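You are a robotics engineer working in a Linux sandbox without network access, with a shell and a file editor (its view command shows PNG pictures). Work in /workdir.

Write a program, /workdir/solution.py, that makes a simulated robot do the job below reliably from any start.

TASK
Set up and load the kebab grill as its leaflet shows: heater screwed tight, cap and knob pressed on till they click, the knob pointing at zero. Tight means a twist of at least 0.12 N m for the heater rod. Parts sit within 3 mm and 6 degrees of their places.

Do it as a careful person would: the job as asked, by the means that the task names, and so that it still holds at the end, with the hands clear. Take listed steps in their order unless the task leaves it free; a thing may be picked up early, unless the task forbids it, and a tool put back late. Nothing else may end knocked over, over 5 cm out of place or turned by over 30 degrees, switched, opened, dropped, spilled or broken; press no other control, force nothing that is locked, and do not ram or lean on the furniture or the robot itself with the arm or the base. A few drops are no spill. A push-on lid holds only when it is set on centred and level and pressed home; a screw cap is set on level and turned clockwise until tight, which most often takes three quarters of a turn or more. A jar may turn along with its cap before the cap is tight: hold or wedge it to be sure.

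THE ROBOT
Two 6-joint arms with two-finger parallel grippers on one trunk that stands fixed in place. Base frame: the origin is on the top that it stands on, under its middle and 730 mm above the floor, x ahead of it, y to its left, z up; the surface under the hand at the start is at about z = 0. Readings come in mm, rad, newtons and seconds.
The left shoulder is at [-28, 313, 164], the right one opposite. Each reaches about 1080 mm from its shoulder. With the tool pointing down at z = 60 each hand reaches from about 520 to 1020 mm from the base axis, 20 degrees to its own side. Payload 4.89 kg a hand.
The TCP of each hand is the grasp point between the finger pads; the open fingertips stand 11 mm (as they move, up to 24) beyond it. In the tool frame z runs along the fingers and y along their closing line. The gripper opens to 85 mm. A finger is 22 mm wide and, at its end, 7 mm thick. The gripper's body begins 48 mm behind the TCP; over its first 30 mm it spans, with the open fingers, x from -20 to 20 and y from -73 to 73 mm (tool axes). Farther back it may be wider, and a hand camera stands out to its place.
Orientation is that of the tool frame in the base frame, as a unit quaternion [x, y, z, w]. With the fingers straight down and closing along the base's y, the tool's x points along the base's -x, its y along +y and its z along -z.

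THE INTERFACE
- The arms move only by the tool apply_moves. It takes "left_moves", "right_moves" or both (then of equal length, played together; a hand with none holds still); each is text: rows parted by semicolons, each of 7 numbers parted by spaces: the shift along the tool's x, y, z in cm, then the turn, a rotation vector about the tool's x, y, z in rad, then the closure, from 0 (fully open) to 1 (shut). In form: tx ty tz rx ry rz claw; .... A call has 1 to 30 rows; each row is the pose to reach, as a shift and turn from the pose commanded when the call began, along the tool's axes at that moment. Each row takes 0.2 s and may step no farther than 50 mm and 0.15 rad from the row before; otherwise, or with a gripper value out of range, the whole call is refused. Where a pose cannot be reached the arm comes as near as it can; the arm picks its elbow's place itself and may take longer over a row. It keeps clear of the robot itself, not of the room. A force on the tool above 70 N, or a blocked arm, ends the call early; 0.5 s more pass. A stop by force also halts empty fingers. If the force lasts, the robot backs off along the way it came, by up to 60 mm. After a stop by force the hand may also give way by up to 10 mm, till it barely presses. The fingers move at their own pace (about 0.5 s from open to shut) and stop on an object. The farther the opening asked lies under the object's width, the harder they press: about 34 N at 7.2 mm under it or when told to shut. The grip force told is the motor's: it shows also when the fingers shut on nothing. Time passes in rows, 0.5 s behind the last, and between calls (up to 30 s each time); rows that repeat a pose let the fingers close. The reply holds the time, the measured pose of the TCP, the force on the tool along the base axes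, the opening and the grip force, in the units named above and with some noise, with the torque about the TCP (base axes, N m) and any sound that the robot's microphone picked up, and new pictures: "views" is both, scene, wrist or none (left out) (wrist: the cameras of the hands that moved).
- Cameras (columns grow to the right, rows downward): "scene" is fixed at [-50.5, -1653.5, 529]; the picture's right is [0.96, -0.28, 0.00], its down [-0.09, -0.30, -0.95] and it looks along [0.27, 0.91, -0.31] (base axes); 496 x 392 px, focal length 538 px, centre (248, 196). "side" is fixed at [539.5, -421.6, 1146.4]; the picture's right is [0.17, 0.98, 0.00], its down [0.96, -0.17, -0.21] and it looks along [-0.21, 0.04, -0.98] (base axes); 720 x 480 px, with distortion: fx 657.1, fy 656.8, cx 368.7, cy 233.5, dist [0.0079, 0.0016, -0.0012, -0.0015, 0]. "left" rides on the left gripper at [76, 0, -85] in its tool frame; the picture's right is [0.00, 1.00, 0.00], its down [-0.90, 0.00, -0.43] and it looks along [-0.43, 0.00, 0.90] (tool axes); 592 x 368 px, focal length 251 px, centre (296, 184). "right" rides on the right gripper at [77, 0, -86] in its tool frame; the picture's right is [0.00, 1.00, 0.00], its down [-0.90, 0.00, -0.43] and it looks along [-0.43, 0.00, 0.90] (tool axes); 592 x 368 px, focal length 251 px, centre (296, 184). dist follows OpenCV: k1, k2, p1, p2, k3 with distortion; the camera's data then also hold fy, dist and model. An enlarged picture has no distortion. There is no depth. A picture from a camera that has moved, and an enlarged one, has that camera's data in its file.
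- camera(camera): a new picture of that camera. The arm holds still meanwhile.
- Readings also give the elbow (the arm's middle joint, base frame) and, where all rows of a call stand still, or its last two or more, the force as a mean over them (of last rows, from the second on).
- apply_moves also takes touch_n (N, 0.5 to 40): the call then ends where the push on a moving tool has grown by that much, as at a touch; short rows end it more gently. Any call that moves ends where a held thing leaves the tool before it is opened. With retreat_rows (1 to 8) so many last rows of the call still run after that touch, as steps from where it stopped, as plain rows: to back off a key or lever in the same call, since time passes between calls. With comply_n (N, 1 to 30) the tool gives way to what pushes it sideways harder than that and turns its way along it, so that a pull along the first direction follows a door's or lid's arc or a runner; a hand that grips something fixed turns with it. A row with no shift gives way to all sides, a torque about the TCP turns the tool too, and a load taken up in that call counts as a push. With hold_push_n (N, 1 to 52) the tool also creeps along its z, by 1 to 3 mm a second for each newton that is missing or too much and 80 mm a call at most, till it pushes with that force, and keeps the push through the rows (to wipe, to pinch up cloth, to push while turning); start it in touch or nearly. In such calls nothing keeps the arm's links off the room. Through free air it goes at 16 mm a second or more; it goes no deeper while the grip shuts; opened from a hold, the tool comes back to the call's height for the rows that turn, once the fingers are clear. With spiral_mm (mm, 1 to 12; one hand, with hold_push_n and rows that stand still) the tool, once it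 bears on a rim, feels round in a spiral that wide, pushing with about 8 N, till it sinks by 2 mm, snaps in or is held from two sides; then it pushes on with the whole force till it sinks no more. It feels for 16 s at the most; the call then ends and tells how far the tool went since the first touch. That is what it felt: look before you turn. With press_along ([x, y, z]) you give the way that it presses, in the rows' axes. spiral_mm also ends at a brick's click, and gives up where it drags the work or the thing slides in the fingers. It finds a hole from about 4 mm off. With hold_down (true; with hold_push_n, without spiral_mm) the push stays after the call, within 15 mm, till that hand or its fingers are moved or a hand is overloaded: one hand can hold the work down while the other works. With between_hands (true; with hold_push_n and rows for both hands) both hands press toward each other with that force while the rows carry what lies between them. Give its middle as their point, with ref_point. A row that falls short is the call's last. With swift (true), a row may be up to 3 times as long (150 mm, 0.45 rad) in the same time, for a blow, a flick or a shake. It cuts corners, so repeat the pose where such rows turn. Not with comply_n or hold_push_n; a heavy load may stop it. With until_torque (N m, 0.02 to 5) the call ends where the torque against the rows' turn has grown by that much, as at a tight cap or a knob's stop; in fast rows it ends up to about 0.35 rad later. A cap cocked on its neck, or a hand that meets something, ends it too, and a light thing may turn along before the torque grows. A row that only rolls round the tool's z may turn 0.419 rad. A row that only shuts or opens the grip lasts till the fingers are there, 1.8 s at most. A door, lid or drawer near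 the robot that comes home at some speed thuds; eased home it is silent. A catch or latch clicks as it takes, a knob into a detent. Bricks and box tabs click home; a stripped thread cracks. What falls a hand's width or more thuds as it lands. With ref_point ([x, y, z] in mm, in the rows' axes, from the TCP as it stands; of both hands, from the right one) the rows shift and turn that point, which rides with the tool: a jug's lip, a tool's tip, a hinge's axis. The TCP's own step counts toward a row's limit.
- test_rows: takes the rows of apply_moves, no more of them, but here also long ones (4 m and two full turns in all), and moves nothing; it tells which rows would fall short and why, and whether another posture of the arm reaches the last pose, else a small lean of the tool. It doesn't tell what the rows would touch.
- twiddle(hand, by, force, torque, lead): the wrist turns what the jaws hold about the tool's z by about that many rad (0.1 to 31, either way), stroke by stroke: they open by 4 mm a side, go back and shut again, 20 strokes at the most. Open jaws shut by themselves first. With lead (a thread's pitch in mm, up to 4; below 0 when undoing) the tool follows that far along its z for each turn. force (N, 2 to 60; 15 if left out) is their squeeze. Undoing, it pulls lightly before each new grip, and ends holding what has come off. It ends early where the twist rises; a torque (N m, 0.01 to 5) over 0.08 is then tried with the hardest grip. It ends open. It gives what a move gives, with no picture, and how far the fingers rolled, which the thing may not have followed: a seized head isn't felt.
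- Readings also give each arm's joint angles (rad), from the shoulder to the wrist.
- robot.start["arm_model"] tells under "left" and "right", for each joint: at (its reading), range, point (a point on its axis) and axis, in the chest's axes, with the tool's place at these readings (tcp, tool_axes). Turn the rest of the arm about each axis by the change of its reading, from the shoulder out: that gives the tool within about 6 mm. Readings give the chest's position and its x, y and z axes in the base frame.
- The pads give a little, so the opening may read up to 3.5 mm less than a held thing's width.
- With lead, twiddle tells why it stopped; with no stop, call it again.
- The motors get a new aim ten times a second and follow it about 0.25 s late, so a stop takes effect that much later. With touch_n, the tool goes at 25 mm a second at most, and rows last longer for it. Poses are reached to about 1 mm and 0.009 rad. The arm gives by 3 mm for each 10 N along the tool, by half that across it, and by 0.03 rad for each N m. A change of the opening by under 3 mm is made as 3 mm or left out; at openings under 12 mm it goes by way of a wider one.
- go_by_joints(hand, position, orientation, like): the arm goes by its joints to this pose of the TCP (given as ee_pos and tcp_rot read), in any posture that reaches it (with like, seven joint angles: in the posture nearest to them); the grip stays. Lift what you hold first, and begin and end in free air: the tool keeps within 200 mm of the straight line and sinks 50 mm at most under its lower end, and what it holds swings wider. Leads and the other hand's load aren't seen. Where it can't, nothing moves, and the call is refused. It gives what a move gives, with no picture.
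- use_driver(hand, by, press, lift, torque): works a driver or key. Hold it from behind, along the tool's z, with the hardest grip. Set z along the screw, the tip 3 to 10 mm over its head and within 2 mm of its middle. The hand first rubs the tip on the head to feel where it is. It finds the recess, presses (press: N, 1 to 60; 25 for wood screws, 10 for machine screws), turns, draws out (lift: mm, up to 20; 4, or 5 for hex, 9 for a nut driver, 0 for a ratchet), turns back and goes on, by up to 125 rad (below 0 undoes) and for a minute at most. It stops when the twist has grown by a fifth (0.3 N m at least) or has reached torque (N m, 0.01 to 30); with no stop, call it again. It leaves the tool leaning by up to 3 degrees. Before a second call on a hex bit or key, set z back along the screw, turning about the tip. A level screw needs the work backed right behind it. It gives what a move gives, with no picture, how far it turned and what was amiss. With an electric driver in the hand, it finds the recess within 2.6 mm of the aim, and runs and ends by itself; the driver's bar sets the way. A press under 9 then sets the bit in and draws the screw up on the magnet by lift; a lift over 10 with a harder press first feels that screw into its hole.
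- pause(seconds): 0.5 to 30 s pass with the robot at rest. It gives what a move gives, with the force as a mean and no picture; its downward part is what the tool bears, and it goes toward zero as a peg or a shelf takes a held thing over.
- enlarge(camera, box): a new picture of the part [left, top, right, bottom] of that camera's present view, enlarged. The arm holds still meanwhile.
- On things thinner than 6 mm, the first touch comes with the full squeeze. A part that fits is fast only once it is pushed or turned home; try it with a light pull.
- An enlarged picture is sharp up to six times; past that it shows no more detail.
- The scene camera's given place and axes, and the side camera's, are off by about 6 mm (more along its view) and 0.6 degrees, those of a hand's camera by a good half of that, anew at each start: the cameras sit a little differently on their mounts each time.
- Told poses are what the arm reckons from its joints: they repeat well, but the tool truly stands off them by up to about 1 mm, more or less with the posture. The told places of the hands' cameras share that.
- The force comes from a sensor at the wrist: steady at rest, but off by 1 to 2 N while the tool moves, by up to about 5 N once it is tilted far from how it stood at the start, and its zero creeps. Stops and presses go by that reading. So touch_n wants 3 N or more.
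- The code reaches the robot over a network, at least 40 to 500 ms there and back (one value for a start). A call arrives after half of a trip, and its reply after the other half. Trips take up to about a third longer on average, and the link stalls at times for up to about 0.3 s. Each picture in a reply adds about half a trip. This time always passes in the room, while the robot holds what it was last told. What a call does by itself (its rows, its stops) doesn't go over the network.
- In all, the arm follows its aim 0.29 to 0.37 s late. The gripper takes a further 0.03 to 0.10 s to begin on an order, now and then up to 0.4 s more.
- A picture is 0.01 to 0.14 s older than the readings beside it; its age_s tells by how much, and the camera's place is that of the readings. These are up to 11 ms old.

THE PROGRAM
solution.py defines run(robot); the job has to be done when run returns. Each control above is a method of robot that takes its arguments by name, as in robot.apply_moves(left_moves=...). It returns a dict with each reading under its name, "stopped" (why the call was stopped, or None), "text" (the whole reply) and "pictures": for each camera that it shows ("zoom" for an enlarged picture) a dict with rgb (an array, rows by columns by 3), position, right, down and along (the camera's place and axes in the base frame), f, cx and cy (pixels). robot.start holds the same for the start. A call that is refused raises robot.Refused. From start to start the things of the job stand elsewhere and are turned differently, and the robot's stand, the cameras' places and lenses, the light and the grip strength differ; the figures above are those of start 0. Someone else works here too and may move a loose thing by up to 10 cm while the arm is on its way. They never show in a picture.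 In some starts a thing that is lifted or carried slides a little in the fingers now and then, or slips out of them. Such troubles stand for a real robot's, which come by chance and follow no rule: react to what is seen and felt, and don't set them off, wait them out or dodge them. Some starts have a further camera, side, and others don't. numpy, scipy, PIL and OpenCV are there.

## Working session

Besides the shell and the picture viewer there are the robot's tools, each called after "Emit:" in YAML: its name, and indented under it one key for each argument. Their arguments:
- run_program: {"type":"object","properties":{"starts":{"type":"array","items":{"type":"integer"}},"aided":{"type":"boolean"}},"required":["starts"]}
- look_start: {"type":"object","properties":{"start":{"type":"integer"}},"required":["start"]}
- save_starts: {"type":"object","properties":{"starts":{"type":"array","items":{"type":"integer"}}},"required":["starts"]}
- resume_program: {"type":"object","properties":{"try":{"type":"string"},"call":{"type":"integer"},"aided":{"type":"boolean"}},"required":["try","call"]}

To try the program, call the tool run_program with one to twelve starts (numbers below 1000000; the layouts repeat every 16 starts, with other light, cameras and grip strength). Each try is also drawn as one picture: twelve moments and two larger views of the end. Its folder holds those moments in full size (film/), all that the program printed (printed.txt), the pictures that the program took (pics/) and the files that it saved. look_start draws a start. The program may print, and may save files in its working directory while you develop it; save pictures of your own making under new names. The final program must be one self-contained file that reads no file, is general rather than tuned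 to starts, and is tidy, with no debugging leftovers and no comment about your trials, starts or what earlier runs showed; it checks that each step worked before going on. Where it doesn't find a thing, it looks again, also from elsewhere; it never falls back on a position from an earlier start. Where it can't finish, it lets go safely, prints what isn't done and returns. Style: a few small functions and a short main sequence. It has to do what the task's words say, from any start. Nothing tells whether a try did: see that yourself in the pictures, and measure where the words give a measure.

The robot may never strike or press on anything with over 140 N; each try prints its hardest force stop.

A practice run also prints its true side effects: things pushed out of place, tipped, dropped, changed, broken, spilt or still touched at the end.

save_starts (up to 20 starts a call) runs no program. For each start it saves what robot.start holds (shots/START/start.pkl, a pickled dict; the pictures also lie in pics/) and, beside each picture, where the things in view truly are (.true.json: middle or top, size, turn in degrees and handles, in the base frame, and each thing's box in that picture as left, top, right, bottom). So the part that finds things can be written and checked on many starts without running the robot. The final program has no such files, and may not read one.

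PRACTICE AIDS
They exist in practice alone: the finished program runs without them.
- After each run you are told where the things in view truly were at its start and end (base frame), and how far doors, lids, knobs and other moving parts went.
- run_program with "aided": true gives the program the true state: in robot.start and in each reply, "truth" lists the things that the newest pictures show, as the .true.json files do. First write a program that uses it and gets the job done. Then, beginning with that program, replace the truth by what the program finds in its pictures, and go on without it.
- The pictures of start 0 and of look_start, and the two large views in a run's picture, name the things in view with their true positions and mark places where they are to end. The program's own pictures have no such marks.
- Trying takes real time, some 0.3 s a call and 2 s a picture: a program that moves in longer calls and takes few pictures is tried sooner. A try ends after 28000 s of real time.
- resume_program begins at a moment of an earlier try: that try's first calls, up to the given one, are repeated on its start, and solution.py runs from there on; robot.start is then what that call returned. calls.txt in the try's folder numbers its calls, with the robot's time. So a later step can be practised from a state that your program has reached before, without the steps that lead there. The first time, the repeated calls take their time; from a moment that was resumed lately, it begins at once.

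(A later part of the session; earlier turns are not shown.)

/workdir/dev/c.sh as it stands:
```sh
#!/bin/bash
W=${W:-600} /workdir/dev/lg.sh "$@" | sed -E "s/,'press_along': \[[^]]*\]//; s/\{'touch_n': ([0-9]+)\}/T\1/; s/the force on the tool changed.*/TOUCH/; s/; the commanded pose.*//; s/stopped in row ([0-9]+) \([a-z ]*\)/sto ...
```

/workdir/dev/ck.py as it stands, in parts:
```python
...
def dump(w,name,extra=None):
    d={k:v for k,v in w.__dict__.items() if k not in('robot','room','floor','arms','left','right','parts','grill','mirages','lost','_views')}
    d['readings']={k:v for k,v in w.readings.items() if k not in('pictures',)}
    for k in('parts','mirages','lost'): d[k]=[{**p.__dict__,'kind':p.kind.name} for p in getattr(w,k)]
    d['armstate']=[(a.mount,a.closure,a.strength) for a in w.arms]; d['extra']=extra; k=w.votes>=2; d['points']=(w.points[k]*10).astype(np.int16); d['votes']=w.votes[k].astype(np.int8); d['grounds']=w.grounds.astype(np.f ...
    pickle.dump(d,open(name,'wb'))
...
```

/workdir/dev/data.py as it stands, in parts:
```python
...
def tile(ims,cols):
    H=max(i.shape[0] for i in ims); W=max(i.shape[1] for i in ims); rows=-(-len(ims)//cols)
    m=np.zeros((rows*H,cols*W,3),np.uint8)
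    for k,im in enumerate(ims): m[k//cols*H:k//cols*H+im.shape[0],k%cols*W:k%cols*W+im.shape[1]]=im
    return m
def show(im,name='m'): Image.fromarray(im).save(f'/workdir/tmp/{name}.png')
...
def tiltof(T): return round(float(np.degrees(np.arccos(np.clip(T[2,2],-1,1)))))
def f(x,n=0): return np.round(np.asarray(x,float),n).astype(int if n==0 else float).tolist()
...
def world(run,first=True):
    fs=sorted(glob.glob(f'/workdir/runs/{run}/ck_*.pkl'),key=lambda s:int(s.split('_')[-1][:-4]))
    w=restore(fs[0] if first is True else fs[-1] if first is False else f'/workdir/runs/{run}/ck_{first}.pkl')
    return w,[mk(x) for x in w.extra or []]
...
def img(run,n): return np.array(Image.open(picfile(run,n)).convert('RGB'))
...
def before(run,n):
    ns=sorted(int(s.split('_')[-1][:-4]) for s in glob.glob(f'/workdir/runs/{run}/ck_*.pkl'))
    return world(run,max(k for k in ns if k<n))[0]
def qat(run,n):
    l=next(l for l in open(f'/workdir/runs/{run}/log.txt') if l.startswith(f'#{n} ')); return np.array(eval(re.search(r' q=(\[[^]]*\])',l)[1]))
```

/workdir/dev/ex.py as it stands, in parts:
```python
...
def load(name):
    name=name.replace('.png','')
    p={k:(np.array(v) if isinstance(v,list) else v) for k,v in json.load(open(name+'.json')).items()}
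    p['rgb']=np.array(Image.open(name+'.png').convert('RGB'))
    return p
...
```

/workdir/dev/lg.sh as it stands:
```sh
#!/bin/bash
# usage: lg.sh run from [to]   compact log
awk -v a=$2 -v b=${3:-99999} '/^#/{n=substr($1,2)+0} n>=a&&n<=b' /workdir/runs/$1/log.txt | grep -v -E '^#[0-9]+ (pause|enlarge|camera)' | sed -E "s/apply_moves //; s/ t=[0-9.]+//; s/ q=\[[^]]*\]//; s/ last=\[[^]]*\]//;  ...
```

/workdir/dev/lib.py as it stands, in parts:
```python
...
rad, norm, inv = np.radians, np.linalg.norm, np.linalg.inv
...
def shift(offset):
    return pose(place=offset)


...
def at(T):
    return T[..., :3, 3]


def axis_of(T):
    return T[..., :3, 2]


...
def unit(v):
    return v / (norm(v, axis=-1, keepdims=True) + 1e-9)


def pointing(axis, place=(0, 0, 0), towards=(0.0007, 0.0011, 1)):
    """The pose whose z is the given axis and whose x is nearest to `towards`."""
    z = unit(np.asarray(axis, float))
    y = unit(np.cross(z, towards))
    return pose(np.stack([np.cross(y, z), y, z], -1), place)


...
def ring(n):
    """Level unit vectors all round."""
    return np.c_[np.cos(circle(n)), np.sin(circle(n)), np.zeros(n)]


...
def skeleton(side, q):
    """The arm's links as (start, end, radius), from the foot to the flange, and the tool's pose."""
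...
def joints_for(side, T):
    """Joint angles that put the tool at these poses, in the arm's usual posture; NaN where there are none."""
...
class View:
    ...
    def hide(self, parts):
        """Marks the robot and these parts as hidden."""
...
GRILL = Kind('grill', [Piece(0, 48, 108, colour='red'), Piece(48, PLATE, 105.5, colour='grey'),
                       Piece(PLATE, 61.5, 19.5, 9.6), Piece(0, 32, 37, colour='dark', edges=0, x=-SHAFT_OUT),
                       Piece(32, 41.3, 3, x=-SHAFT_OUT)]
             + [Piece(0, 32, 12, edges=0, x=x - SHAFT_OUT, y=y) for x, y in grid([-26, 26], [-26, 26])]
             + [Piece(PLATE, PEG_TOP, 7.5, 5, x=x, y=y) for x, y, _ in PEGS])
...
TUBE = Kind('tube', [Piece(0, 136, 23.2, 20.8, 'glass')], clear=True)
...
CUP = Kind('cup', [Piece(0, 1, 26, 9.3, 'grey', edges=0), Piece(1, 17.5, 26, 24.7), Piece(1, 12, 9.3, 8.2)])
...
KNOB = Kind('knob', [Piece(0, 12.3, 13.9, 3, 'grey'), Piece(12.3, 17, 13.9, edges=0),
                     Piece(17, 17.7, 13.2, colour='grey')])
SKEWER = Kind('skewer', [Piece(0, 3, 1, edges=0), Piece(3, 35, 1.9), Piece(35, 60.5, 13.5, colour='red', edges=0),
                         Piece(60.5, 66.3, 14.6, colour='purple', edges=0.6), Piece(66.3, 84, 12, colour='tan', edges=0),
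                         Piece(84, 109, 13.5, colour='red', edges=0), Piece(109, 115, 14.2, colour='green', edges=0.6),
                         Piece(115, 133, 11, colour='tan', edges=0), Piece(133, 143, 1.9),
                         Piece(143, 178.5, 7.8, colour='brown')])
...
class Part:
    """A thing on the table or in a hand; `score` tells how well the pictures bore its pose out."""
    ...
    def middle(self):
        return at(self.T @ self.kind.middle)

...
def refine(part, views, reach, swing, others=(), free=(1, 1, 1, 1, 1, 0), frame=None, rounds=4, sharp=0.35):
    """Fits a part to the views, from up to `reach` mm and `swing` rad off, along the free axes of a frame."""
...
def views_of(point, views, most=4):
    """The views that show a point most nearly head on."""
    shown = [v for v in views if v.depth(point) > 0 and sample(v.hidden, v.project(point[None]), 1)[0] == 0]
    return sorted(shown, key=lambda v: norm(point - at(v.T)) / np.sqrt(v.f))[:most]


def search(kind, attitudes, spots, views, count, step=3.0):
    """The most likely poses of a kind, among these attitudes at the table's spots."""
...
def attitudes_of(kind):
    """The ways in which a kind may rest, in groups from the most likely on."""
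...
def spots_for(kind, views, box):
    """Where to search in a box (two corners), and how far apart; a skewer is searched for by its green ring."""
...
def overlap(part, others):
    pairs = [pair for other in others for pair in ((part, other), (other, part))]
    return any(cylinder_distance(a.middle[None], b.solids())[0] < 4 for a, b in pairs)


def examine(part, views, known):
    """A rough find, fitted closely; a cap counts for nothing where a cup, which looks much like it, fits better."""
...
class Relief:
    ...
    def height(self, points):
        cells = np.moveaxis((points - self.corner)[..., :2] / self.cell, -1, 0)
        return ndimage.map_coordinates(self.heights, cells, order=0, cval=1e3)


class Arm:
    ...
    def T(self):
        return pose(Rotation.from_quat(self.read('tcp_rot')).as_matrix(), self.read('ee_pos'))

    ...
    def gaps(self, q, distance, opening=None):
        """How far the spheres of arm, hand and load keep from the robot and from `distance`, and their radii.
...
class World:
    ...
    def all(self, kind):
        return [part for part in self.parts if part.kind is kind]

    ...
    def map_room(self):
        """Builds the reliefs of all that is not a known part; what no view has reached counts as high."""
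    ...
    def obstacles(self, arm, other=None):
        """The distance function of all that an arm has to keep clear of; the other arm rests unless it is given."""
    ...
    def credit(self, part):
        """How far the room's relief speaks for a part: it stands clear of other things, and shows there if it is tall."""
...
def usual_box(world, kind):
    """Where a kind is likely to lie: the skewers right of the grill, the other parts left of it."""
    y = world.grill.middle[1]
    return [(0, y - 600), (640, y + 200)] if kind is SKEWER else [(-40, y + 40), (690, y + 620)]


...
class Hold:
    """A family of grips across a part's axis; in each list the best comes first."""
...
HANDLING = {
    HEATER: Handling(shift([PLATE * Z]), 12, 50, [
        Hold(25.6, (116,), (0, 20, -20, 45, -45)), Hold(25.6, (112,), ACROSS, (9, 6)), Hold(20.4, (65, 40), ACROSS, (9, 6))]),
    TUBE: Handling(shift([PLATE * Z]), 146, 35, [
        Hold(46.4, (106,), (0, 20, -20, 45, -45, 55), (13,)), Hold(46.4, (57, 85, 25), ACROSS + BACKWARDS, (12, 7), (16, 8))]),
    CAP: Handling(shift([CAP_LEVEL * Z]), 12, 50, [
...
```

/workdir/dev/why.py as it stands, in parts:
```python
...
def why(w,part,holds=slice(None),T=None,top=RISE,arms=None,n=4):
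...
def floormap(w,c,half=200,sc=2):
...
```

View /workdir/runs/046_start38/film.png

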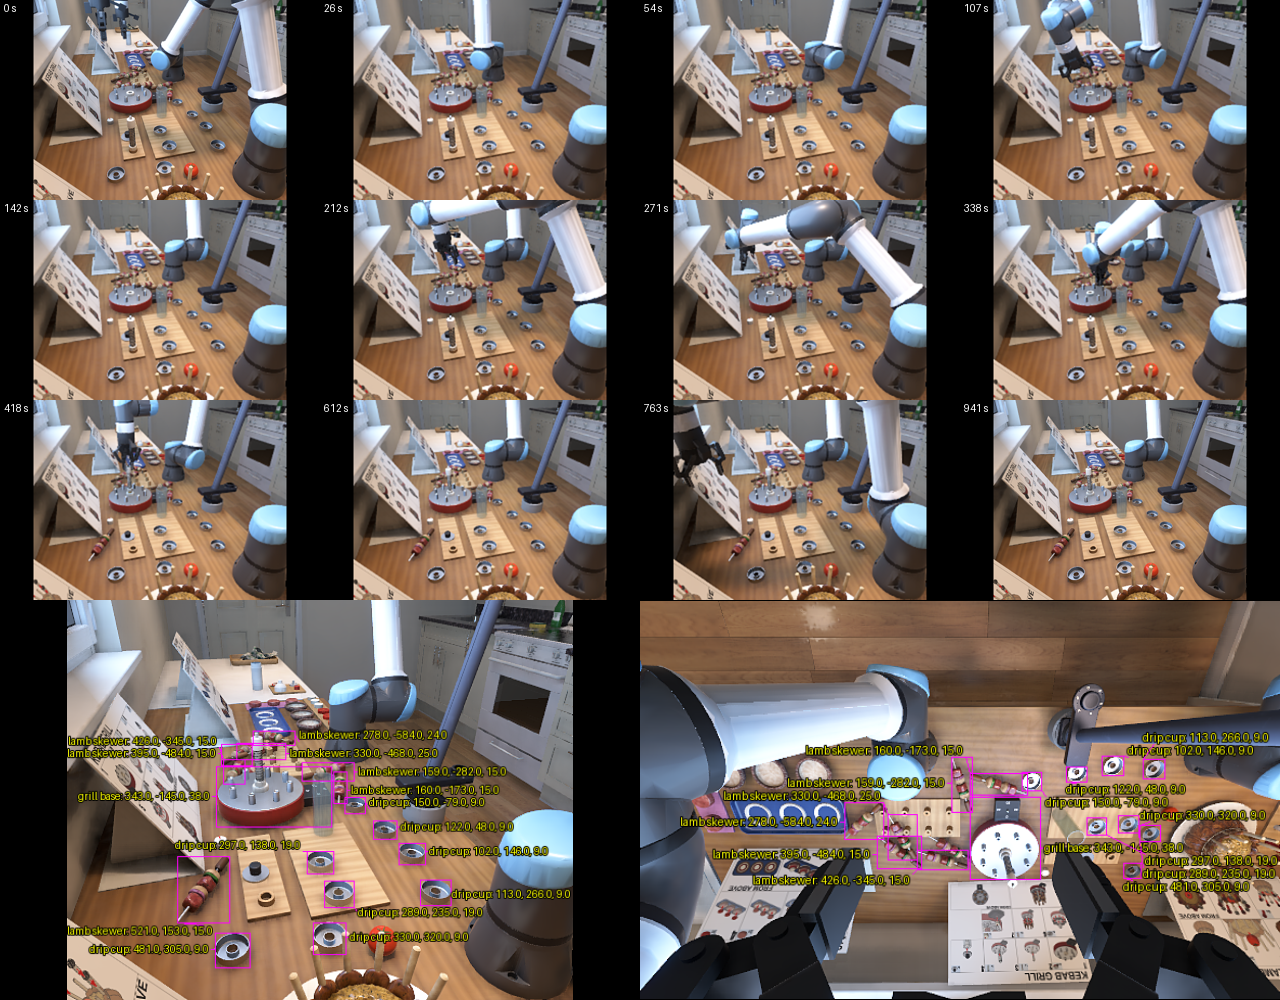

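```bash
cd /workdir; cat dev/m_try.py dev/ck.py dev/log.py; ls runs | tr '\n' ' ' | cut -c1-3000
```

```text
import time,os,traceback
_run,_note,_survey,_T0=run,note,survey,time.time()
def note(*a):
    if a and isinstance(a[-1],World):
        w=a[-1]; dump(w,f'ck_{w.robot.n}.pkl',getattr(w,'_views',None)); w._views=None; a=a[:-1]+(w.robot.n,round(time.time()-_T0))
    _note(*a)
def survey(w):
    if RESUME:
        w.__dict__.update(restore(RESUME,w.robot).__dict__)
        for a in w.arms: a.world=w
    else:
        views=_survey(w)
        for v in views: v.cache={}
        w._views=[v.__dict__ for v in views]
def run(robot):
    r=Logged(robot)
    if RESUME: r.start={**r.start,'pictures':{}}
    try: _run(r)
    except Exception: note(traceback.format_exc()); print(traceback.format_exc()[-300:])
    print(r.n,sum(l.startswith('!!') for l in open('log.txt')))
PATIENCE=7
import pickle
KINDS={k.name:k for k in [GRILL,*STOCK]}
def dump(w,name,extra=None):
    d={k:v for k,v in w.__dict__.items() if k not in('robot','room','floor','arms','left','right','parts','grill','mirages','lost','_views')}
    d['readings']={k:v for k,v in w.readings.items() if k not in('pictures',)}
    for k in('parts','mirages','lost'): d[k]=[{**p.__dict__,'kind':p.kind.name} for p in getattr(w,k)]
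    d['armstate']=[(a.mount,a.closure,a.strength) for a in w.arms]; d['extra']=extra; k=w.votes>=2; d['points']=(w.points[k]*10).astype(np.int16); d['votes']=w.votes[k].astype(np.int8); d['grounds']=w.grounds.astype(np.float16); d.pop('ground',None)
    pickle.dump(d,open(name,'wb'))
def restore(name,robot=None):
    d=pickle.load(open(name,'rb')); w=World.__new__(World); w.__dict__.update(d); w.robot=robot
    w.points=w.points/(10. if w.points.dtype==np.int16 else 1.); w.votes=w.votes.astype(float); w.grounds=np.float32(d['grounds'] if 'grounds' in d else [d['ground'],d['ground']*np.nan,d['ground']*np.nan])
    w.left,w.right=w.arms=[Arm(w,'left'),Arm(w,'right')]
    for a,(m,c,*s) in zip(w.arms,d['armstate']): a.mount,a.closure,a.strength=m,c,(s or [50])[0]
    w.searches=d.get('searches',0); w.clicked=d.get('clicked',False)
    for k in('parts','mirages','lost'): setattr(w,k,[Part(**{**p,'kind':KINDS[p['kind']]}) if isinstance(p,dict) else Part(KINDS[p[0]],*p[1:]) for p in d.get(k,[])])
    w.grill=w.parts[0]
    if 'sill' not in d: w.fence_in()
    if robot: w.readings.update(robot.start)
    w.map_room(); return w

import time as _time, re as _re
_LOG=open('log.txt','w')
def note(*a):
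    print(*[np.round(x,2).tolist() if isinstance(x,(np.ndarray,float)) else x for x in a],file=_LOG,flush=True)
class Logged:
    def __init__(self,robot): self.r,self.start,self.Refused,self.n=robot,robot.start,robot.Refused,0
    def __getattr__(self,name):
        def call(**k):
            self.n+=1
            side=next((s for s in('left','right') if s+'_moves' in k),k.get('hand',k.get('camera')))
            opts={a:b for a,b in k.items() if not a.endswith('_moves') and a not in('hand','camera','views')}
            try: r=getattr(self.r,name)(**k)
            except self.Refused as e:
                self.n-=1; note('REFUSED',name,e); raise
            line=f'#{self.n} {name} {side or ""} {opts or ""}'
            if side and side+'_ee_pos' in r:
                rows=k.get(side+'_moves','').split(';')
                line+=f" rows={len(rows)} last=[{' '.join('%.2f'%float(v) for v in rows[-1].split())}] t={r['clock']} p={r[side+'_ee_pos']} q={[round(v,2) for i,v in enumerate(r[side+'_joint angles']) if i!=2]} F={r[side+'_ft_force']} M={r[side+'_torque']} o={r[side+'_opening']} g={r[side+'_gripper_force']}"
            known=('left joints','right joints','clock','left_','right_','chest','pictures','picture')
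            rest=[l for l in r.get('text','').split('\n') if l.strip() and not l.startswith(known)] if name not in('camera','enlarge') else []
            note(line,'|',' / '.join(rest)[:500])
            return r
        return call
003_start12 004_start12 005_start0 006_start12 007_start0 007_start12 007_start15 007_start4 008_start15 009_start0 009_start15 010_start1 010_start2 010_start3 010_start7 011_start0 011_start10 011_start11 011_start12 011_start13 011_start14 011_start15 011_start4 011_start5 011_start6 011_start8 011_start9 012_start0 012_start12 012_start5 012_start7 013_start0 013_start5 014_start0 014_start12 014_start7 015_start13 015_start15 016_start0 017_start0 018_start0 019_start0 019_start2 019_start5 019_start9 020_start2 021_start2 022_start2 023_start2 024_start2 025_start2 026_start2 027_start0 027_start2 027_start5 027_start9 028_start12 028_start2 029_start2 030_start0 031_start5 032_start2 033_start2 034_start2 035_start12 035_start8 036_start17 036_start19 036_start20 036_start22 036_start23 036_start24 036_start26 036_start27 036_start28 036_start29 036_start30 036_start31 037_start17 037_start19 037_start20 037_start23 037_start26 037_start27 038_start26 039_start26 040_start23 040_start26 041_start19 041_start24 042_start19 042_start24 043_start23 043_start24 043_start28 043_start29 043_start30 043_start31 044_start32 044_start37 044_start39 044_start40 044_start44 044_start47 045_start34 045_start35 045_start41 045_start42 045_start53 045_start56 046_start33 046_start36 046_start38 046_start43 046_start53 046_start58 
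```

```bash
cd /workdir/dev; cat > _a.py <<'E'
from why import *
for run in ('046_start38','046_start43'):
    w,views=world(run,True)
    print(run,[(p.kind.name,f(at(p.T)),round(p.score,2)) for p in w.parts if p.kind not in (CUP,SKEWER)], len(views))
    w.parts=[p for p in w.parts if p.kind not in (TUBE,SKEWER)]
    known=w.parts
    for v in views: v.hide([p for p in known if p.kind is not GRILL])
    spots,step=spots_for(TUBE,views,usual_box(w,TUBE))
    r=search(TUBE,[np.eye(4)],spots,views,100,step)
    r=[p for p in r if not overlap(p,known)]
    w.map_room()
    for p in r[:12]:
        e=examine(p,views,known)
        print(f(at(p.T)),round(p.score,3),w.credit(p),f(at(e.T)),tiltof(e.T),round(e.score,3),w.credit(e))
E
python3 _a.py
```

```text
046_start38 [('grill', [375, -146, 0], np.float64(0.33)), ('cap', [425, 133, 11], np.float64(0.74)), ('heater', [416, 211, 11], np.float64(0.73)), ('knob', [487, 4, 5], np.float64(0.74)), ('tube', [267, 390, 25], np.float64(0.18))] 16
[655, -36, 5] 0.222 0.5 [650, -35, 7] 1 0.231 0.5
[380, -61, 5] 0.218 0.5 [389, -68, -4] 4 0.133 0.5
[260, 19, 5] 0.217 0.5 [259, 15, 10] 1 0.251 0.5
[335, -71, 5] 0.184 0.5 [331, -83, -1] 7 0.171 0.5
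[-25, -16, 5] 0.169 0.5 [-25, -15, 5] 0 0.0 0.5
[575, 29, 5] 0.154 0.5 [564, 26, 1] 7 0.255 0.5
[-5, -31, 5] 0.153 0.5 [-5, -31, 5] 0 0.0 0.5
[435, 454, 5] 0.135 0.5 [434, 457, 3] 4 0.145 0.5
[545, 59, 5] 0.13 0.5 [539, 72, 10] 8 0.176 0.5
[670, -76, 5] 0.129 0.5 [661, -54, 18] 8 0.176 0.5
[615, -36, 5] 0.129 0.5 [644, -35, 0] 12 0.237 0.5
[245, 469, 5] 0.126 0.5 [244, 483, 13] 2 0.174 0.5
046_start43 [('grill', [341, -84, 0], np.float64(0.3)), ('cap', [588, 202, 0], np.float64(0.76)), ('heater', [414, 263, 13], np.float64(0.65)), ('knob', [492, 81, 2], np.float64(0.71)), ('tube', [242, 531, 2], np.float64(0.16))] 16
[245, 526, 5] 0.316 0.5 [242, 531, 2] 3 0.324 0.5
[315, 96, 5] 0.291 0.5 [315, 95, 9] 1 0.274 0.5
[260, 501, 5] 0.282 0.5 [245, 523, 6] 1 0.234 0.5
[440, 526, 5] 0.247 0.5 [436, 516, 1] 4 0.258 0.5
[430, 501, 5] 0.237 0.5 [434, 510, 8] 5 0.256 0.5
[575, 56, 5] 0.234 0.5 [565, 50, 1] 7 0.302 0.5
[565, 96, 5] 0.145 0.5 [554, 101, 10] 4 0.185 0.5
[680, 531, 5] 0.138 0.5 [672, 534, 17] 11 0.225 0.5
[675, 56, 5] 0.138 0.5 [685, 51, 19] 5 0.186 0.5
[590, 101, 5] 0.133 0.5 [590, 106, 16] 7 0.199 0.5
[630, 31, 5] 0.132 0.5 [628, 25, 13] 3 0.181 0.5
[555, 481, 5] 0.131 0.5 [567, 504, -2] 12 0.206 0.5
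```

```bash
cd /workdir; for r in runs/03[6-9]* runs/04*; do echo -n "$(basename $r): "; grep -E '^inspect tube' $r/log.txt | sed -E 's/inspect tube //; s/ moved.*//; s/, /,/g; s/([0-9]{2,})\.[0-9]+/\1/g' | awk '{printf "%s %s; ",$1,$3}' | cut -c1-250; echo; done | grep ';'
```

```text
036_start22: [257,18,10] 0.41; 
036_start24: [348,-166,10] 0.46; 
037_start17: [431,316,10] 0.55; 
037_start19: [569,-204,0.0] 0.45; 
037_start20: [488,138,0.0] 0.54; 
037_start23: [147,-273,33] 0.33; 
037_start26: [530,-110,0.0] 0.53; [490,-174,0.0] 0.4; 
037_start27: [314,96,10] 0.47; 
043_start24: [348,-166,10] 0.45; 
043_start29: [515,55,0.0] 0.33; 
043_start30: [394,470,0.0] 0.5; 
044_start32: [543,-148,0.0] 0.63; 
044_start37: [210,40,17] 0.22; [196,77,0.0] 0.51; 
044_start39: [149,-275,33] 0.31; 
044_start40: [350,-167,10] 0.54; 
044_start44: [299,557,23] 0.04; [387,311,10] 0.53; 
044_start47: [594,26,0.0] 0.56; 
045_start34: [539,-123,0.0] 0.56; 
045_start35: [567,-204,0.0] 0.62; 
045_start41: [390,-191,10] 0.52; 
045_start42: [527,-111,0.0] 0.35; 
045_start53: [209,39,23] 0.41; [371,-189,10] 0.48; 
045_start56: [347,-167,10] 0.5; 
046_start33: [432,315,10] 0.53; 
046_start36: [489,140,0.0] 0.54; 
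046_start38: [262,393,23] 0.07; [260,403,20] 0.11; [546,58,0.0] 0.14; [555,-48,43] 0.13; [555,-117,33] 0.12; [652,-415,42] 0.03; [544,-329,23] 0.1; [559,-326,33] 0.26; 
046_start43: [247,524,0.0] 0.06; [272,433,32] 0.1; [408,440,28] 0.09; [555,88,27] 0.09; [313,96,10] 0.44; 
046_start53: [210,39,23] 0.41; [340,-189,10] 0.43; 
046_start58: [525,-110,0.0] 0.37; 
```

```bash
cd /workdir/dev; cat > _a.py <<'E'
from why import *
import os
TR={'036_start22':(257,18),'036_start24':(348,-166),'037_start17':(431,316),'036_start17':(431,316),'036_start19':(569,-204),'036_start20':(488,138),'036_start23':None,'036_start26':(530,-110),'036_start27':(314,96),'036_start29':(515,55),'036_start30':(394,470),'044_start32':(543,-148),'044_start37':None,'044_start39':None,'044_start40':(350,-167),'044_start44':(387,311),'044_start47':(594,26),'045_start34':(539,-123),'045_start35':(567,-204),'045_start41':(390,-191),'045_start42':(527,-111),'045_start53':None,'045_start56':(347,-167),'046_start33':(432,315),'046_start36':(489,140),'046_start38':(259,16),'046_start43':(313,96),'046_start53':None,'046_start58':(525,-110)}
out={}
runs=list(TR)[int(sys.argv[1])::2]
for run in runs:
    try: w,views=world(run,True)
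    except Exception as e: print(run,'ERR',e); continue
    if not views: print(run,'no views'); continue
    w.parts=[p for p in w.parts if p.kind not in (TUBE,SKEWER)]
    known=w.parts; w.map_room()
    for v in views: v.hide([p for p in known if p.kind is not GRILL])
    spots,step=spots_for(TUBE,views,usual_box(w,TUBE))
    rows=[]
    for gi,att in enumerate(attitudes_of(TUBE)):
        r=[p for p in search(TUBE,att,spots,views,100,step) if not overlap(p,known)]
        for p in sorted(r,key=lambda p:-p.score*w.credit(p))[:10]:
            e=examine(p,views,known); vs=views_of(p.middle,views)
            up=gi==0
            lv=[]
            for z in (0,10):
                axis=Z if up else unit(axis_of(e.T)*(1,1,0)); mid=np.r_[e.middle[:2],z+(68 if up else 23.2)]
                l=refine(Part(TUBE,pointing(axis,mid)@inv(TUBE.middle)),vs,5,0.04,known,(1,1,0,0,0,not up),shift(mid),3)
                lv.append(l)
            l=max(lv,key=lambda p:p.score)
            around,rim=(w.room.height(e.middle+(23.2+m)*ring(24)) for m in (25,-4))
            rows.append(dict(up=up,rough=p.score,free=e.score,level=l.score,mid=l.middle,T=l.T,tilt=tiltof(e.T),crowd=(around>60).mean(),rim=(np.abs(rim-140)<30).mean(),credit=w.credit(e)))
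    out[run]=(TR[run],rows)
pickle.dump(out,open(f'/workdir/tmp/tube{sys.argv[1]}.pkl','wb'))
E
time (python3 _a.py 0 & python3 _a.py 1; wait)
```

```text
036_start17 ERR list index out of range
036_start20 ERR list index out of range
036_start26 ERR list index out of range
036_start29 ERR list index out of range
036_start19 ERR list index out of range
036_start23 ERR list index out of range
036_start27 ERR list index out of range
036_start30 ERR list index out of range
real	4m6.281s
user	7m43.774s
sys	0m1.983s
```

```bash
cd /workdir/dev; cat > _b.py <<'E'
from why import *
out={**pickle.load(open('../tmp/tube0.pkl','rb')),**pickle.load(open('../tmp/tube1.pkl','rb'))}
for run,(tr,rows) in sorted(out.items()):
    s=run[4:]+' '
    if tr is None: tr={'37':None}.get('x')
    rows=sorted(rows,key=lambda r:-r['level'])
    real=[r for r in rows if tr and norm(r['mid'][:2]-tr)<12 and r['up']][:1]
    fake=[r for r in rows if not(tr and norm(r['mid'][:2]-tr)<30)]
    def d(r): return f"{'U' if r['up'] else 'L'} r{r['rough']*100:.0f} f{r['free']*100:.0f} l{r['level']*100:.0f} c{r['crowd']*100:.0f} m{r['rim']*100:.0f}"+('' if tr else str(f(r['mid'][:2])))
    print(s,'REAL',[d(r) for r in real],'|',' | '.join(d(r) for r in fake[:2]),'|| unc',' | '.join(d(r) for r in [r for r in fake if r['crowd']<=0.35][:2]))
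E
python3 _b.py
```

```text
start22  REAL ['U r21 f22 l22 c0 m0'] | U r18 f20 l17 c0 m0 | U r18 f15 l16 c0 m0 || unc U r18 f20 l17 c0 m0 | U r18 f15 l16 c0 m0
start24  REAL ['U r27 f36 l33 c0 m0'] | U r27 f29 l25 c0 m0 | U r26 f29 l24 c0 m0 || unc U r27 f29 l25 c0 m0 | U r26 f29 l24 c0 m0
start17  REAL ['U r39 f40 l41 c0 m0'] | U r20 f33 l24 c50 m0 | U r25 f24 l22 c25 m0 || unc U r25 f24 l22 c25 m0 | U r21 f23 l21 c17 m0
start32  REAL ['U r40 f42 l41 c0 m0'] | U r24 f27 l23 c100 m0 | U r23 f31 l23 c62 m33 || unc U r20 f25 l19 c0 m0 | U r18 f18 l18 c0 m0
start37  REAL [] | L r34 f40 l41 c0 m0[187, 104] | U r19 f25 l24 c100 m0[641, -305] || unc L r34 f40 l41 c0 m0[187, 104] | U r23 f18 l20 c0 m0[379, -315]
start39  REAL [] | L r29 f44 l44 c0 m0[216, -274] | U r19 f24 l20 c54 m38[569, -373] || unc L r29 f44 l44 c0 m0[216, -274] | U r17 f22 l18 c0 m0[370, -442]
start40  REAL ['U r42 f45 l44 c0 m0'] | U r23 f32 l31 c58 m0 | U r23 f29 l29 c0 m0 || unc U r23 f29 l29 c0 m0 | U r29 f28 l27 c4 m0
start44  REAL ['U r28 f33 l32 c0 m0'] | U r16 f25 l25 c62 m0 | U r24 f24 l23 c25 m0 || unc U r24 f24 l23 c25 m0 | U r19 f24 l22 c29 m0
start47  REAL ['U r30 f30 l30 c0 m0'] | U r21 f26 l25 c62 m38 | L r17 f18 l17 c42 m29 || unc U r16 f17 l16 c0 m0 | U r16 f19 l16 c25 m0
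start34  REAL ['U r26 f26 l26 c0 m0'] | U r21 f22 l21 c12 m0 | U r16 f24 l18 c58 m29 || unc U r21 f22 l21 c12 m0 | U r19 f19 l17 c0 m0
start35  REAL ['U r45 f46 l46 c0 m0'] | U r19 f25 l22 c71 m38 | U r17 f26 l20 c83 m0 || unc U r18 f20 l18 c33 m0 | U r16 f22 l17 c0 m0
start41  REAL ['U r44 f43 l43 c0 m0'] | U r25 f30 l29 c67 m46 | U r24 f27 l24 c75 m0 || unc U r21 f22 l20 c21 m0 | L r22 f23 l20 c0 m0
start42  REAL ['U r28 f32 l32 c0 m0'] | U r32 f15 l25 c0 m0 | U r21 f23 l22 c100 m29 || unc U r32 f15 l25 c0 m0 | U r17 f18 l21 c0 m0
start53  REAL [] | L r37 f51 l51 c0 m0[186, 104] | U r27 f25 l29 c50 m0[439, 216] || unc L r37 f51 l51 c0 m0[186, 104] | U r24 f18 l23 c8 m0[249, 217]
start56  REAL ['U r27 f30 l29 c0 m0'] | U r30 f33 l28 c0 m0 | U r28 f24 l23 c54 m0 || unc U r30 f33 l28 c0 m0 | U r27 f27 l23 c0 m0
start33  REAL ['U r37 f39 l38 c0 m0'] | U r26 f25 l23 c17 m0 | U r14 f25 l23 c12 m0 || unc U r26 f25 l23 c17 m0 | U r14 f25 l23 c12 m0
start36  REAL ['U r34 f37 l37 c0 m0'] | U r26 f30 l23 c0 m0 | U r20 f29 l23 c46 m33 || unc U r26 f30 l23 c0 m0 | U r13 f16 l14 c0 m0
start38  REAL ['U r22 f25 l25 c0 m0'] | U r22 f23 l23 c96 m0 | U r15 f25 l20 c67 m29 || unc L r16 f18 l18 c8 m0 | U r22 f15 l15 c0 m0
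start43  REAL ['U r29 f27 l27 c0 m0'] | U r32 f32 l32 c0 m0 | U r28 f32 l32 c0 m0 || unc U r32 f32 l32 c0 m0 | U r28 f32 l32 c0 m0
start53  REAL [] | L r38 f51 l51 c0 m0[187, 104] | U r26 f26 l28 c54 m0[438, 216] || unc L r38 f51 l51 c0 m0[187, 104] | U r24 f18 l22 c8 m0[250, 217]
start58  REAL ['U r34 f37 l37 c0 m0'] | U r22 f23 l29 c0 m0 | U r29 f30 l27 c8 m0 || unc U r22 f23 l29 c0 m0 | U r29 f30 l27 c8 m0
```

```bash
cd /workdir; echo check; grep -hE '^check tube' runs/04[3-6]*/log.txt | awk '{printf "%s ",$3}'; echo; echo confirm; grep -hE '^confirm tube' runs/04[3-6]*/log.txt | awk '{printf "%s ",$3}'; echo; cat dev/ed.py; cat dev/m_y.py; cat dev/m_x.py; dev/c.sh 046_start33 868 892
```

```text
check
0.3 0.25 0.34 0.46 0.12 0.32 0.32 0.41 0.41 0.28 0.3 0.35 0.42 0.25 0.32 0.43 0.36 0.36 0.32 0.33 0.31 0.43 0.29 
confirm
0.49 0.41 0.42 0.4 0.35 0.4 0.48 0.4 0.38 0.45 0.44 0.37 0.39 0.41 0.42 0.48 0.48 0.44 0.39 0.4 
def sub(p,*pairs):
    p='/workdir/src/'+p; s=open(p).read()
    for old,new in pairs:
        assert s.count(old)==1,(p,old,s.count(old))
        s=s.replace(old,new)
    open(p,'w').write(s)

import time,os,traceback
_run,_note,_survey,_T0=run,note,survey,time.time()
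def note(*a):
    if a and isinstance(a[-1],World):
        w=a[-1]; dump(w,f'ck_{w.robot.n}.pkl',getattr(w,'_views',None)); w._views=None; a=a[:-1]+(w.robot.n,round(time.time()-_T0))
    _note(*a)
def survey(w):
    if RESUME:
        w.__dict__.update(restore(RESUME,w.robot).__dict__)
        for a in w.arms: a.world=w
    else:
        views=_survey(w)
        for v in views: v.cache={}
        w._views=[v.__dict__ for v in views]
def run(robot):
    r=Logged(robot)
    if RESUME: r.start={**r.start,'pictures':{}}
    try: _run(r)
    except Exception: note(traceback.format_exc()); print(traceback.format_exc()[-300:])
    print(r.n,sum(l.startswith('!!') for l in open('log.txt')))
PATIENCE=7
def fill(w,kind): pass

import time,os,traceback
_run,_note,_survey,_T0=run,note,survey,time.time()
def note(*a):
    if a and isinstance(a[-1],World):
        w=a[-1]; dump(w,f'ck_{w.robot.n}.pkl',getattr(w,'_views',None)); w._views=None; a=a[:-1]+(w.robot.n,round(time.time()-_T0))
    _note(*a)
def survey(w):
    if RESUME:
        w.__dict__.update(restore(RESUME,w.robot).__dict__)
        for a in w.arms: a.world=w
    else:
        views=_survey(w)
        for v in views: v.cache={}
        w._views=[v.__dict__ for v in views]
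def run(robot):
    r=Logged(robot)
    if RESUME: r.start={**r.start,'pictures':{}}
    try: _run(r)
    except Exception: note(traceback.format_exc()); print(traceback.format_exc()[-300:])
    print(r.n,sum(l.startswith('!!') for l in open('log.txt')))
PATIENCE=7
_fill=fill
def fill(w,kind):
    if kind not in (CUP,SKEWER): _fill(w,kind)
check knob 0.27 [-0.93,0.0,0.0]
#869 left T6 rows=12 p=[461.0,186.7,59.1] F=[-0.9,0.6,-0.2] M=[-0.06,-0.14,0.03] o=44.4 g=0.3
#870 left T4 rows=10 p=[460.9,186.5,39.4] F=[-0.6,-0.3,-0.2] M=[0.06,-0.1,0.01] o=44.4 g=0.0
#871 left  rows=1 p=[460.9,186.5,39.4] F=[-0.4,-0.3,-0.3] M=[0.05,-0.08,0.0] o=33.7 g=0.0
#872 left  rows=1 p=[460.9,186.5,39.3] F=[-0.3,0.0,-0.1] M=[0.02,-0.06,0.0] o=29.6 g=0.1
#873 left  rows=1 p=[460.9,186.5,39.4] F=[-0.9,0.1,0.1] M=[0.02,-0.13,0.02] o=27.8 g=27.8
#874 left T10 rows=3 p=[460.8,186.4,51.2] F=[-0.7,0.1,-0.6] M=[0.0,-0.1,-0.01] o=27.8 g=27.8
#875 left  rows=5 p=[461.0,186.9,114.7] F=[-0.6,0.5,-0.4] M=[-0.06,-0.12,0.0] o=27.8 g=28.0
#876 left  rows=17 p=[547.4,243.0,280.0] F=[-0.2,0.4,-1.0] M=[0.01,-0.08,-0.05] o=27.8 g=27.7
#877 left  rows=18 p=[210.8,-65.9,401.8] F=[-0.6,0.3,-0.3] M=[-0.01,-0.14,-0.01] o=27.8 g=27.9
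#878 left  rows=12 p=[211.8,16.2,119.0] F=[-0.2,-0.4,-0.5] M=[0.1,-0.05,0.0] o=27.8 g=27.4
#879 left  rows=4 p=[239.5,4.7,93.6] F=[-0.3,0.1,-0.5] M=[0.02,-0.04,-0.02] o=27.8 g=27.7
  hand 0.25 [0.45,-0.43,0.04] [-0.0,0.37,0.0] * 0.28 [0.16,-0.61,-0.42] [-0.22,3.92,0.09] 
line_up knob grill 0.26 [1.59,1.92,0.0]
again: the knob has slid too far in the hand
#882 left T10 rows=7 p=[239.7,4.9,94.2] F=[-0.3,0.3,-0.9] M=[0.01,-0.06,-0.03] o=27.8 g=27.7
  hand 0.24 [-0.23,-0.06,0.02] [-0.06,0.31,0.01] * 0.27 [-0.52,-0.03,-0.15] [-0.24,3.02,0.05] 
line_up knob grill 0.26 [-1.5,0.61,0.0]
again: the knob has slid too far in the hand
#885 left T10 rows=7 p=[239.7,4.9,94.2] F=[-0.4,0.5,-1.0] M=[-0.03,-0.08,-0.04] o=27.8 g=28.2
  hand 0.25 [0.06,-0.01,0.01] [-0.04,0.18,-0.0] * 0.27 [-0.18,0.08,-0.4] [-0.01,3.09,0.07] 
line_up knob grill 0.28 [0.93,-0.15,0.0]
again: the knob has slid too far in the hand
#888 left T10 rows=7 p=[239.7,4.9,94.2] F=[-0.6,0.2,-1.1] M=[0.02,-0.11,-0.03] o=27.8 g=27.9
!! 888 the knob has slid too far in the hand
== knob 1 888 2048
#889 left  rows=4 p=[204.5,19.7,95.0] F=[0.0,0.1,-0.8] M=[0.04,-0.02,-0.03] o=27.8 g=27.9
#890 left  rows=18 p=[192.8,105.5,108.2] F=[-0.6,0.2,-0.7] M=[-0.01,-0.07,-0.01] o=27.8 g=27.5
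#891 left  rows=11 p=[430.9,222.7,114.4] F=[-1.2,0.6,-1.3] M=[-0.09,-0.2,0.04] o=27.8 g=27.9
#892 left T5 rows=12 p=[430.6,221.1,57.7] F=[-0.4,0.2,0.3] M=[0.02,-0.1,0.02] o=27.8 g=27.8
```

```bash
cd /workdir; for a in "046_start33 858" "046_start58 1040"; do set -- $a; awk -v a=$2 '/^#/{n=substr($1,2)+0} n>=a&&!/^#/' runs/$1/log.txt | cut -c1-150; echo; done; grep -h -E "^(knob cost|stand|== stand)" runs/046_start33/log.txt runs/046_start58/log.txt
```

```text
  rest 0.71 0.74 9.92 [0.01, 0.0, 1.0]
  rest 0.72 0.74 10.26 [-0.0, 0.0, 1.0]
  rest 0.34 0.44 6.93 [0.77, 0.02, -0.63]
  rest 0.37 0.48 1.9 [0.55, 0.32, -0.77]
  rest 0.37 0.48 1.1 [0.53, 0.4, -0.74]
  rest 0.31 0.44 8.46 [0.17, 0.78, -0.61]
  rest 0.33 0.44 8.01 [-0.04, 0.81, -0.59]
  rest 0.29 0.12 3.06 [-0.46, 0.8, -0.39]
  rest 0.14 0.13 -8.46 [-0.45, 0.88, 0.12]
  rest 0.31 0.05 4.66 [-0.73, 0.47, -0.49]
  rest 0.47 0.44 5.01 [0.01, -0.03, -1.0]
inspect knob [459.48, 180.93, 10.0] [0.0, 0.0, 1.0] 0.82 moved 3.96
leg 3.51 left [0.25, 0.07, -0.97] 44.0
check knob 0.27 [-0.93, 0.0, 0.0]
  hand 0.25 [0.45, -0.43, 0.04] [-0.0, 0.37, 0.0] * 0.28 [0.16, -0.61, -0.42] [-0.22, 3.92, 0.09] 
line_up knob grill 0.26 [1.59, 1.92, 0.0]
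again: the knob has slid too far in the hand
  hand 0.24 [-0.23, -0.06, 0.02] [-0.06, 0.31, 0.01] * 0.27 [-0.52, -0.03, -0.15] [-0.24, 3.02, 0.05] 
line_up knob grill 0.26 [-1.5, 0.61, 0.0]
again: the knob has slid too far in the hand
  hand 0.25 [0.06, -0.01, 0.01] [-0.04, 0.18, -0.0] * 0.27 [-0.18, 0.08, -0.4] [-0.01, 3.09, 0.07] 
line_up knob grill 0.28 [0.93, -0.15, 0.0]
again: the knob has slid too far in the hand
!! 888 the knob has slid too far in the hand
== knob 1 888 2048
grill 0.46 [-1.65, -1.37, 0.0] -0.12
  rest 0.52 0.56 9.18 [0.0, -0.02, 1.0]
  rest 0.55 0.56 9.86 [0.06, -0.03, 1.0]
  rest 0.25 0.14 -4.06 [0.91, -0.05, -0.42]
  rest 0.24 0.14 1.54 [0.93, 0.18, -0.33]
  rest 0.25 0.33 0.82 [0.79, 0.21, -0.57]
  rest 0.08 0.1 -2.8 [0.24, 0.96, -0.13]
  rest 0.07 0.07 -0.96 [0.03, 0.99, -0.17]
  rest 0.15 0.12 3.74 [-0.4, 0.87, 0.27]
  rest 0.46 0.56 8.09 [-0.24, 0.09, 0.97]
  rest 0.5 0.56 8.98 [-0.11, 0.18, 0.98]
  rest 0.37 0.3 6.85 [-0.14, 0.05, -0.99]
inspect knob [429.53, 216.07, 10.0] [0.0, 0.0, 1.0] 0.61 moved 0.74
leg 2.97 left [0.25, -0.07, -0.97] 44.0
check knob 0.25 [-0.33, -0.49, 0.0]
!! 911 the knob has been moved
== knob 1 911 2087
grill 0.48 [-1.38, -1.41, 0.0] -0.12
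  rest 0.52 0.56 9.7 [0.0, -0.01, 1.0]
  rest 0.56 0.56 10.28 [0.01, -0.02, 1.0]
  rest 0.1 0.09 -3.03 [1.0, 0.08, 0.03]
  rest 0.24 0.12 6.73 [0.79, 0.46, -0.41]
  rest 0.23 0.13 3.34 [0.59, 0.68, -0.42]
  rest 0.36 0.33 4.93 [0.03, 0.51, -0.86]
  rest 0.28 0.33 4.32 [-0.04, 0.85, -0.53]
  rest 0.27 0.33 4.13 [-0.17, 0.84, -0.52]
  rest 0.24 0.13 1.04 [-0.72, 0.62, -0.31]
  rest 0.24 0.09 5.76 [-0.79, 0.41, -0.46]
  rest 0.35 0.33 7.32 [-0.03, 0.27, -0.96]
inspect knob [429.42, 216.19, 10.0] [0.0, 0.0, 1.0] 0.62 moved 0.17
leg 4.03 left [0.18, -0.18, -0.97] 44.0
check knob 0.27 [-0.23, -0.52, 0.0]
  hand 0.26 [0.12, -0.92, 0.06] [0.03, 0.27, -0.0] * 0.27 [-0.51, -0.89, 0.17] [0.12, 3.58, 0.08] 
line_up knob grill 0.3 [2.38, -3.09, 0.0]
  hand 0.26 [0.1, 0.11, 0.05] [-0.04, 0.17, -0.01] * 0.27 [-0.69, 0.19, 0.8] [-0.08, 1.97, -0.03] 
line_up knob grill 0.37 [-0.32, 0.11, 0.0]
gap 9.26
depth [-2.45, 2.32, -0.84]
!! 957 the knob is out of reach
== knob 1 957 2176
grill 0.45 [-3.65, 1.79, 0.0] -0.42
  rest 0.69 0.0 30.76 [-0.01, -0.01, 1.0]
  rest 0.69 0.0 30.47 [-0.01, -0.01, 1.0]
  rest 0.31 0.0 33.02 [0.73, -0.16, -0.66]
  rest 0.31 0.0 30.56 [0.65, 0.17, -0.74]
  rest 0.11 0.16 20.0 [0.8, 0.55, -0.24]
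  rest 0.39 0.14 24.27 [0.42, 0.77, 0.49]
  rest 0.62 0.0 29.85 [0.22, 0.14, 0.97]
  rest 0.33 0.0 32.99 [-0.54, 0.6, -0.59]
  rest 0.51 0.0 28.61 [-0.29, -0.14, -0.95]
  rest 0.49 0.0 28.32 [-0.35, -0.25, -0.9]
  rest 0.48 0.0 28.03 [-0.19, -0.16, -0.97]
inspect knob [245.43, 6.51, 30.77] [-0.01, -0.01, 1.0] 0.69 moved 4.83
gap -6.23
mark 1.23
== knob 0 989 2252

confirm skewer 0.29 [-0.26, -0.11, 0.0] [1.98, 0.29, 0.0]
== skewer 0 1042 2117
  rest 0.76 0.78 1.45 [0.01, -0.0, 1.0]
  rest 0.76 0.78 0.67 [0.02, -0.01, 1.0]
  rest 0.33 0.48 -0.44 [0.8, 0.16, -0.58]
  rest 0.35 0.48 -0.55 [0.7, 0.45, -0.55]
  rest 0.11 0.12 -6.48 [0.72, 0.69, 0.06]
  rest 0.09 0.1 -10.4 [0.4, 0.92, 0.04]
  rest 0.35 0.48 -1.02 [0.17, 0.8, -0.58]
  rest 0.36 0.48 -4.99 [-0.24, 0.63, -0.74]
  rest 0.4 0.48 -6.89 [-0.48, 0.42, -0.77]
  rest 0.36 0.48 -6.16 [-0.69, 0.22, -0.69]
  rest 0.49 0.48 -3.45 [-0.01, 0.0, -1.0]
inspect knob [435.03, -294.25, 0.0] [0.0, 0.0, 1.0] 0.86 moved 5.11
leg 7.84 left [0.0, 0.0, -1.0] 44.0
check knob 0.47 [0.4, -0.83, 0.0]
  hand 0.2 [0.31, -0.22, 0.1] [0.05, 0.17, 0.02]  0.41 [-4.93, -0.26, -2.3] [0.13, -28.33, -0.01] *
line_up knob grill 0.22 [-0.58, -0.5, 0.0]
again: the knob has slid too far in the hand
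  hand 0.42 [0.0, 0.13, -0.03] [0.01, -0.08, 0.01] * 0.42 [0.45, 0.08, -0.6] [0.16, 0.5, -0.15] 
line_up knob grill 0.21 [-0.25, -0.2, 0.0]
again: the knob has slid too far in the hand
  hand 0.42 [0.01, 0.01, -0.03] [0.02, -0.05, 0.02] * 0.42 [0.55, 0.01, -0.66] [0.05, -0.65, 0.11] 
line_up knob grill 0.21 [-0.24, 0.02, 0.0]
again: the knob has slid too far in the hand
!! 1075 the knob has slid too far in the hand
== knob 1 1075 2163
grill 0.5 [0.25, 0.09, 0.0] 0.07
  rest 0.61 0.65 -1.12 [-0.14, 0.08, 0.99]
  rest 0.6 0.65 -1.17 [-0.21, 0.14, 0.97]
  rest 0.29 0.19 -6.04 [0.94, -0.08, -0.34]
  rest 0.23 0.17 -6.26 [0.95, 0.24, -0.2]
  rest 0.2 0.09 -4.72 [0.72, 0.65, -0.26]
  rest 0.21 0.09 -1.82 [0.62, 0.71, -0.33]
  rest 0.08 0.1 -3.38 [-0.13, 0.98, -0.17]
  rest 0.23 0.37 -9.1 [-0.22, 0.78, -0.58]
  rest 0.21 0.11 -13.52 [-0.76, 0.63, 0.16]
  rest 0.22 0.13 -13.01 [-0.93, 0.35, 0.1]
  rest 0.4 0.37 -3.38 [0.25, -0.18, -0.95]
inspect knob [428.9, -320.65, 0.0] [0.0, 0.0, 1.0] 0.72 moved 7.89
leg inf left [0.0, 0.0, -1.0] 44.0
relay 7.01 left [-0.26, 0.0, -0.97] [370.0, -224.12, 10.0] [0.0, 0.0, 1.0]
check knob 0.35 [0.25, -0.25, 0.0]
  rest 0.51 0.51 8.47 [-0.11, 0.18, 0.98]
  rest 0.52 0.51 6.92 [-0.11, 0.17, 0.98]
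  rest 0.21 0.14 1.35 [0.88, -0.25, -0.41]
  rest 0.21 0.06 6.21 [0.76, 0.42, -0.49]
  rest 0.23 0.34 3.4 [0.61, 0.55, -0.56]
  rest 0.24 0.31 13.42 [0.4, 0.68, -0.62]
  rest 0.11 0.07 1.3 [0.04, 0.94, -0.34]
  rest 0.23 0.13 1.92 [-0.6, 0.73, 0.32]
  rest 0.26 0.14 -8.78 [-0.76, 0.49, 0.44]
  rest 0.49 0.51 7.28 [-0.31, 0.29, 0.9]
  rest 0.25 0.34 3.47 [0.13, -0.19, -0.97]
inspect knob [368.9, -222.96, 10.0] [0.0, 0.0, 1.0] 0.57 moved 1.27
leg 4.78 left [0.25, -0.43, -0.87] 44.0
check knob 0.3 [0.1, 0.22, 0.0]
  hand 0.3 [-2.4, -0.76, -0.03] [0.0, 0.16, 0.0] * 0.31 [-2.21, -0.8, -0.46] [-0.14, 0.74, 0.21] 
line_up knob grill 0.17 [2.04, 0.31, 0.0]
gap 9.96
depth [-1.02, -0.43, -0.04]
gap -7.23
mark 0.51
== knob 0 1152 2337

knob cost 1.16
knob cost inf
stand [14.14, 14.14, 0.0] -24.0 2.6 3.93
== stand [12.64, 13.59, 0.0] [0.0, 0.0, -22.72] 3.52 123 358
```

```bash
cd /workdir/dev; cat > _a.py <<'E'
from why import *
run='046_start33'
w=before(run,868); seat=HANDLING[KNOB].seats[0]; knob=w.all(KNOB)[0]
print(f(at(w.grill.T),1))
why(w,knob,slice(0,1),T=w.grill.T@seat,n=3)
w,_=world(run,888); knob=w.all(KNOB)[0]; print(f(at(w.grill.T),1))
why(w,knob,slice(0,1),T=w.grill.T@seat,n=3,arms=[w.left])
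q=qat(run,879); arm=w.left
for name,d in {'floor':w.floor.distance,'room':w.room.distance,'all':w.obstacles(arm)}.items():
    for dz in (0,-15,-33):
        g=arm.gaps(joints_for('left',shift(dz*Z)@skeleton('left',q)[1])[None],d,28)[0]; print(name,dz,g.min().round(1),g.argmin())
w,_=world(run,957); knob=w.all(KNOB)[0]; print(f(at(w.grill.T),1))
why(w,knob,[Hold(0,(KNOB.length+6,),(0,15,-15,30,-30),(20,),(0,))],T=w.grill.T@seat,n=3,arms=[w.left])
show(tile([floormap(w,at(w.grill.T@seat),120,2),img(run,881)],2))
E
python3 _a.py
```

```text
[387.9, 3.4, 0.0]
left down 432 ik 382 yaw 382 [-3.0, 3.0]
    4.9 [0.49, -0.51, -0.71] [4, 45, 10, 16, 28] {}
    4.9 [0.49, -0.51, -0.71] [4, 45, 10, 8, 28] {}
    4.9 [0.34, -0.62, -0.71] [4, -45, 10, 16, 28] {}
right down 432 ik 382 yaw 382 [-3.0, 3.0]
    4.9 [0.49, -0.51, -0.71] [4, -45, 10, 16, 28] {}
    4.9 [0.49, -0.51, -0.71] [4, 45, 10, 16, 28] {}
    4.9 [0.49, -0.51, -0.71] [4, -45, 10, 8, 28] {}
[388.9, 5.8, 0.0]
left down 432 ik 378 yaw 378 [-3.0, 3.0]
    4.9 [0.5, -0.5, -0.71] [4, 45, 10, 16, 28] {}
    4.9 [0.5, -0.5, -0.71] [4, 45, 10, 8, 28] {}
    4.9 [0.35, -0.62, -0.71] [4, 45, 10, 16, 28] {}
floor 0 -3.2 60
floor -15 -3.2 60
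floor -33 -3.2 60
room 0 60.6 31
room -15 60.6 31
room -33 60.6 31
all 0 -3.2 60
all -15 -3.2 60
all -33 -3.2 60
[391.0, 2.8, 0.0]
left down 120 ik 110 yaw 110 [-3.0, 3.0]
    -0.6 [-0.07, 0.25, -0.97] [24, 15, 20, 0, 0] {'floor': (-0.6, 71)}
    -0.6 [-0.07, 0.25, -0.97] [24, -15, 20, 0, 0] {'floor': (-0.6, 37)}
    -2.8 [0.13, 0.22, -0.97] [24, -15, 20, 0, 0] {'floor': (-2.8, 47)}
```

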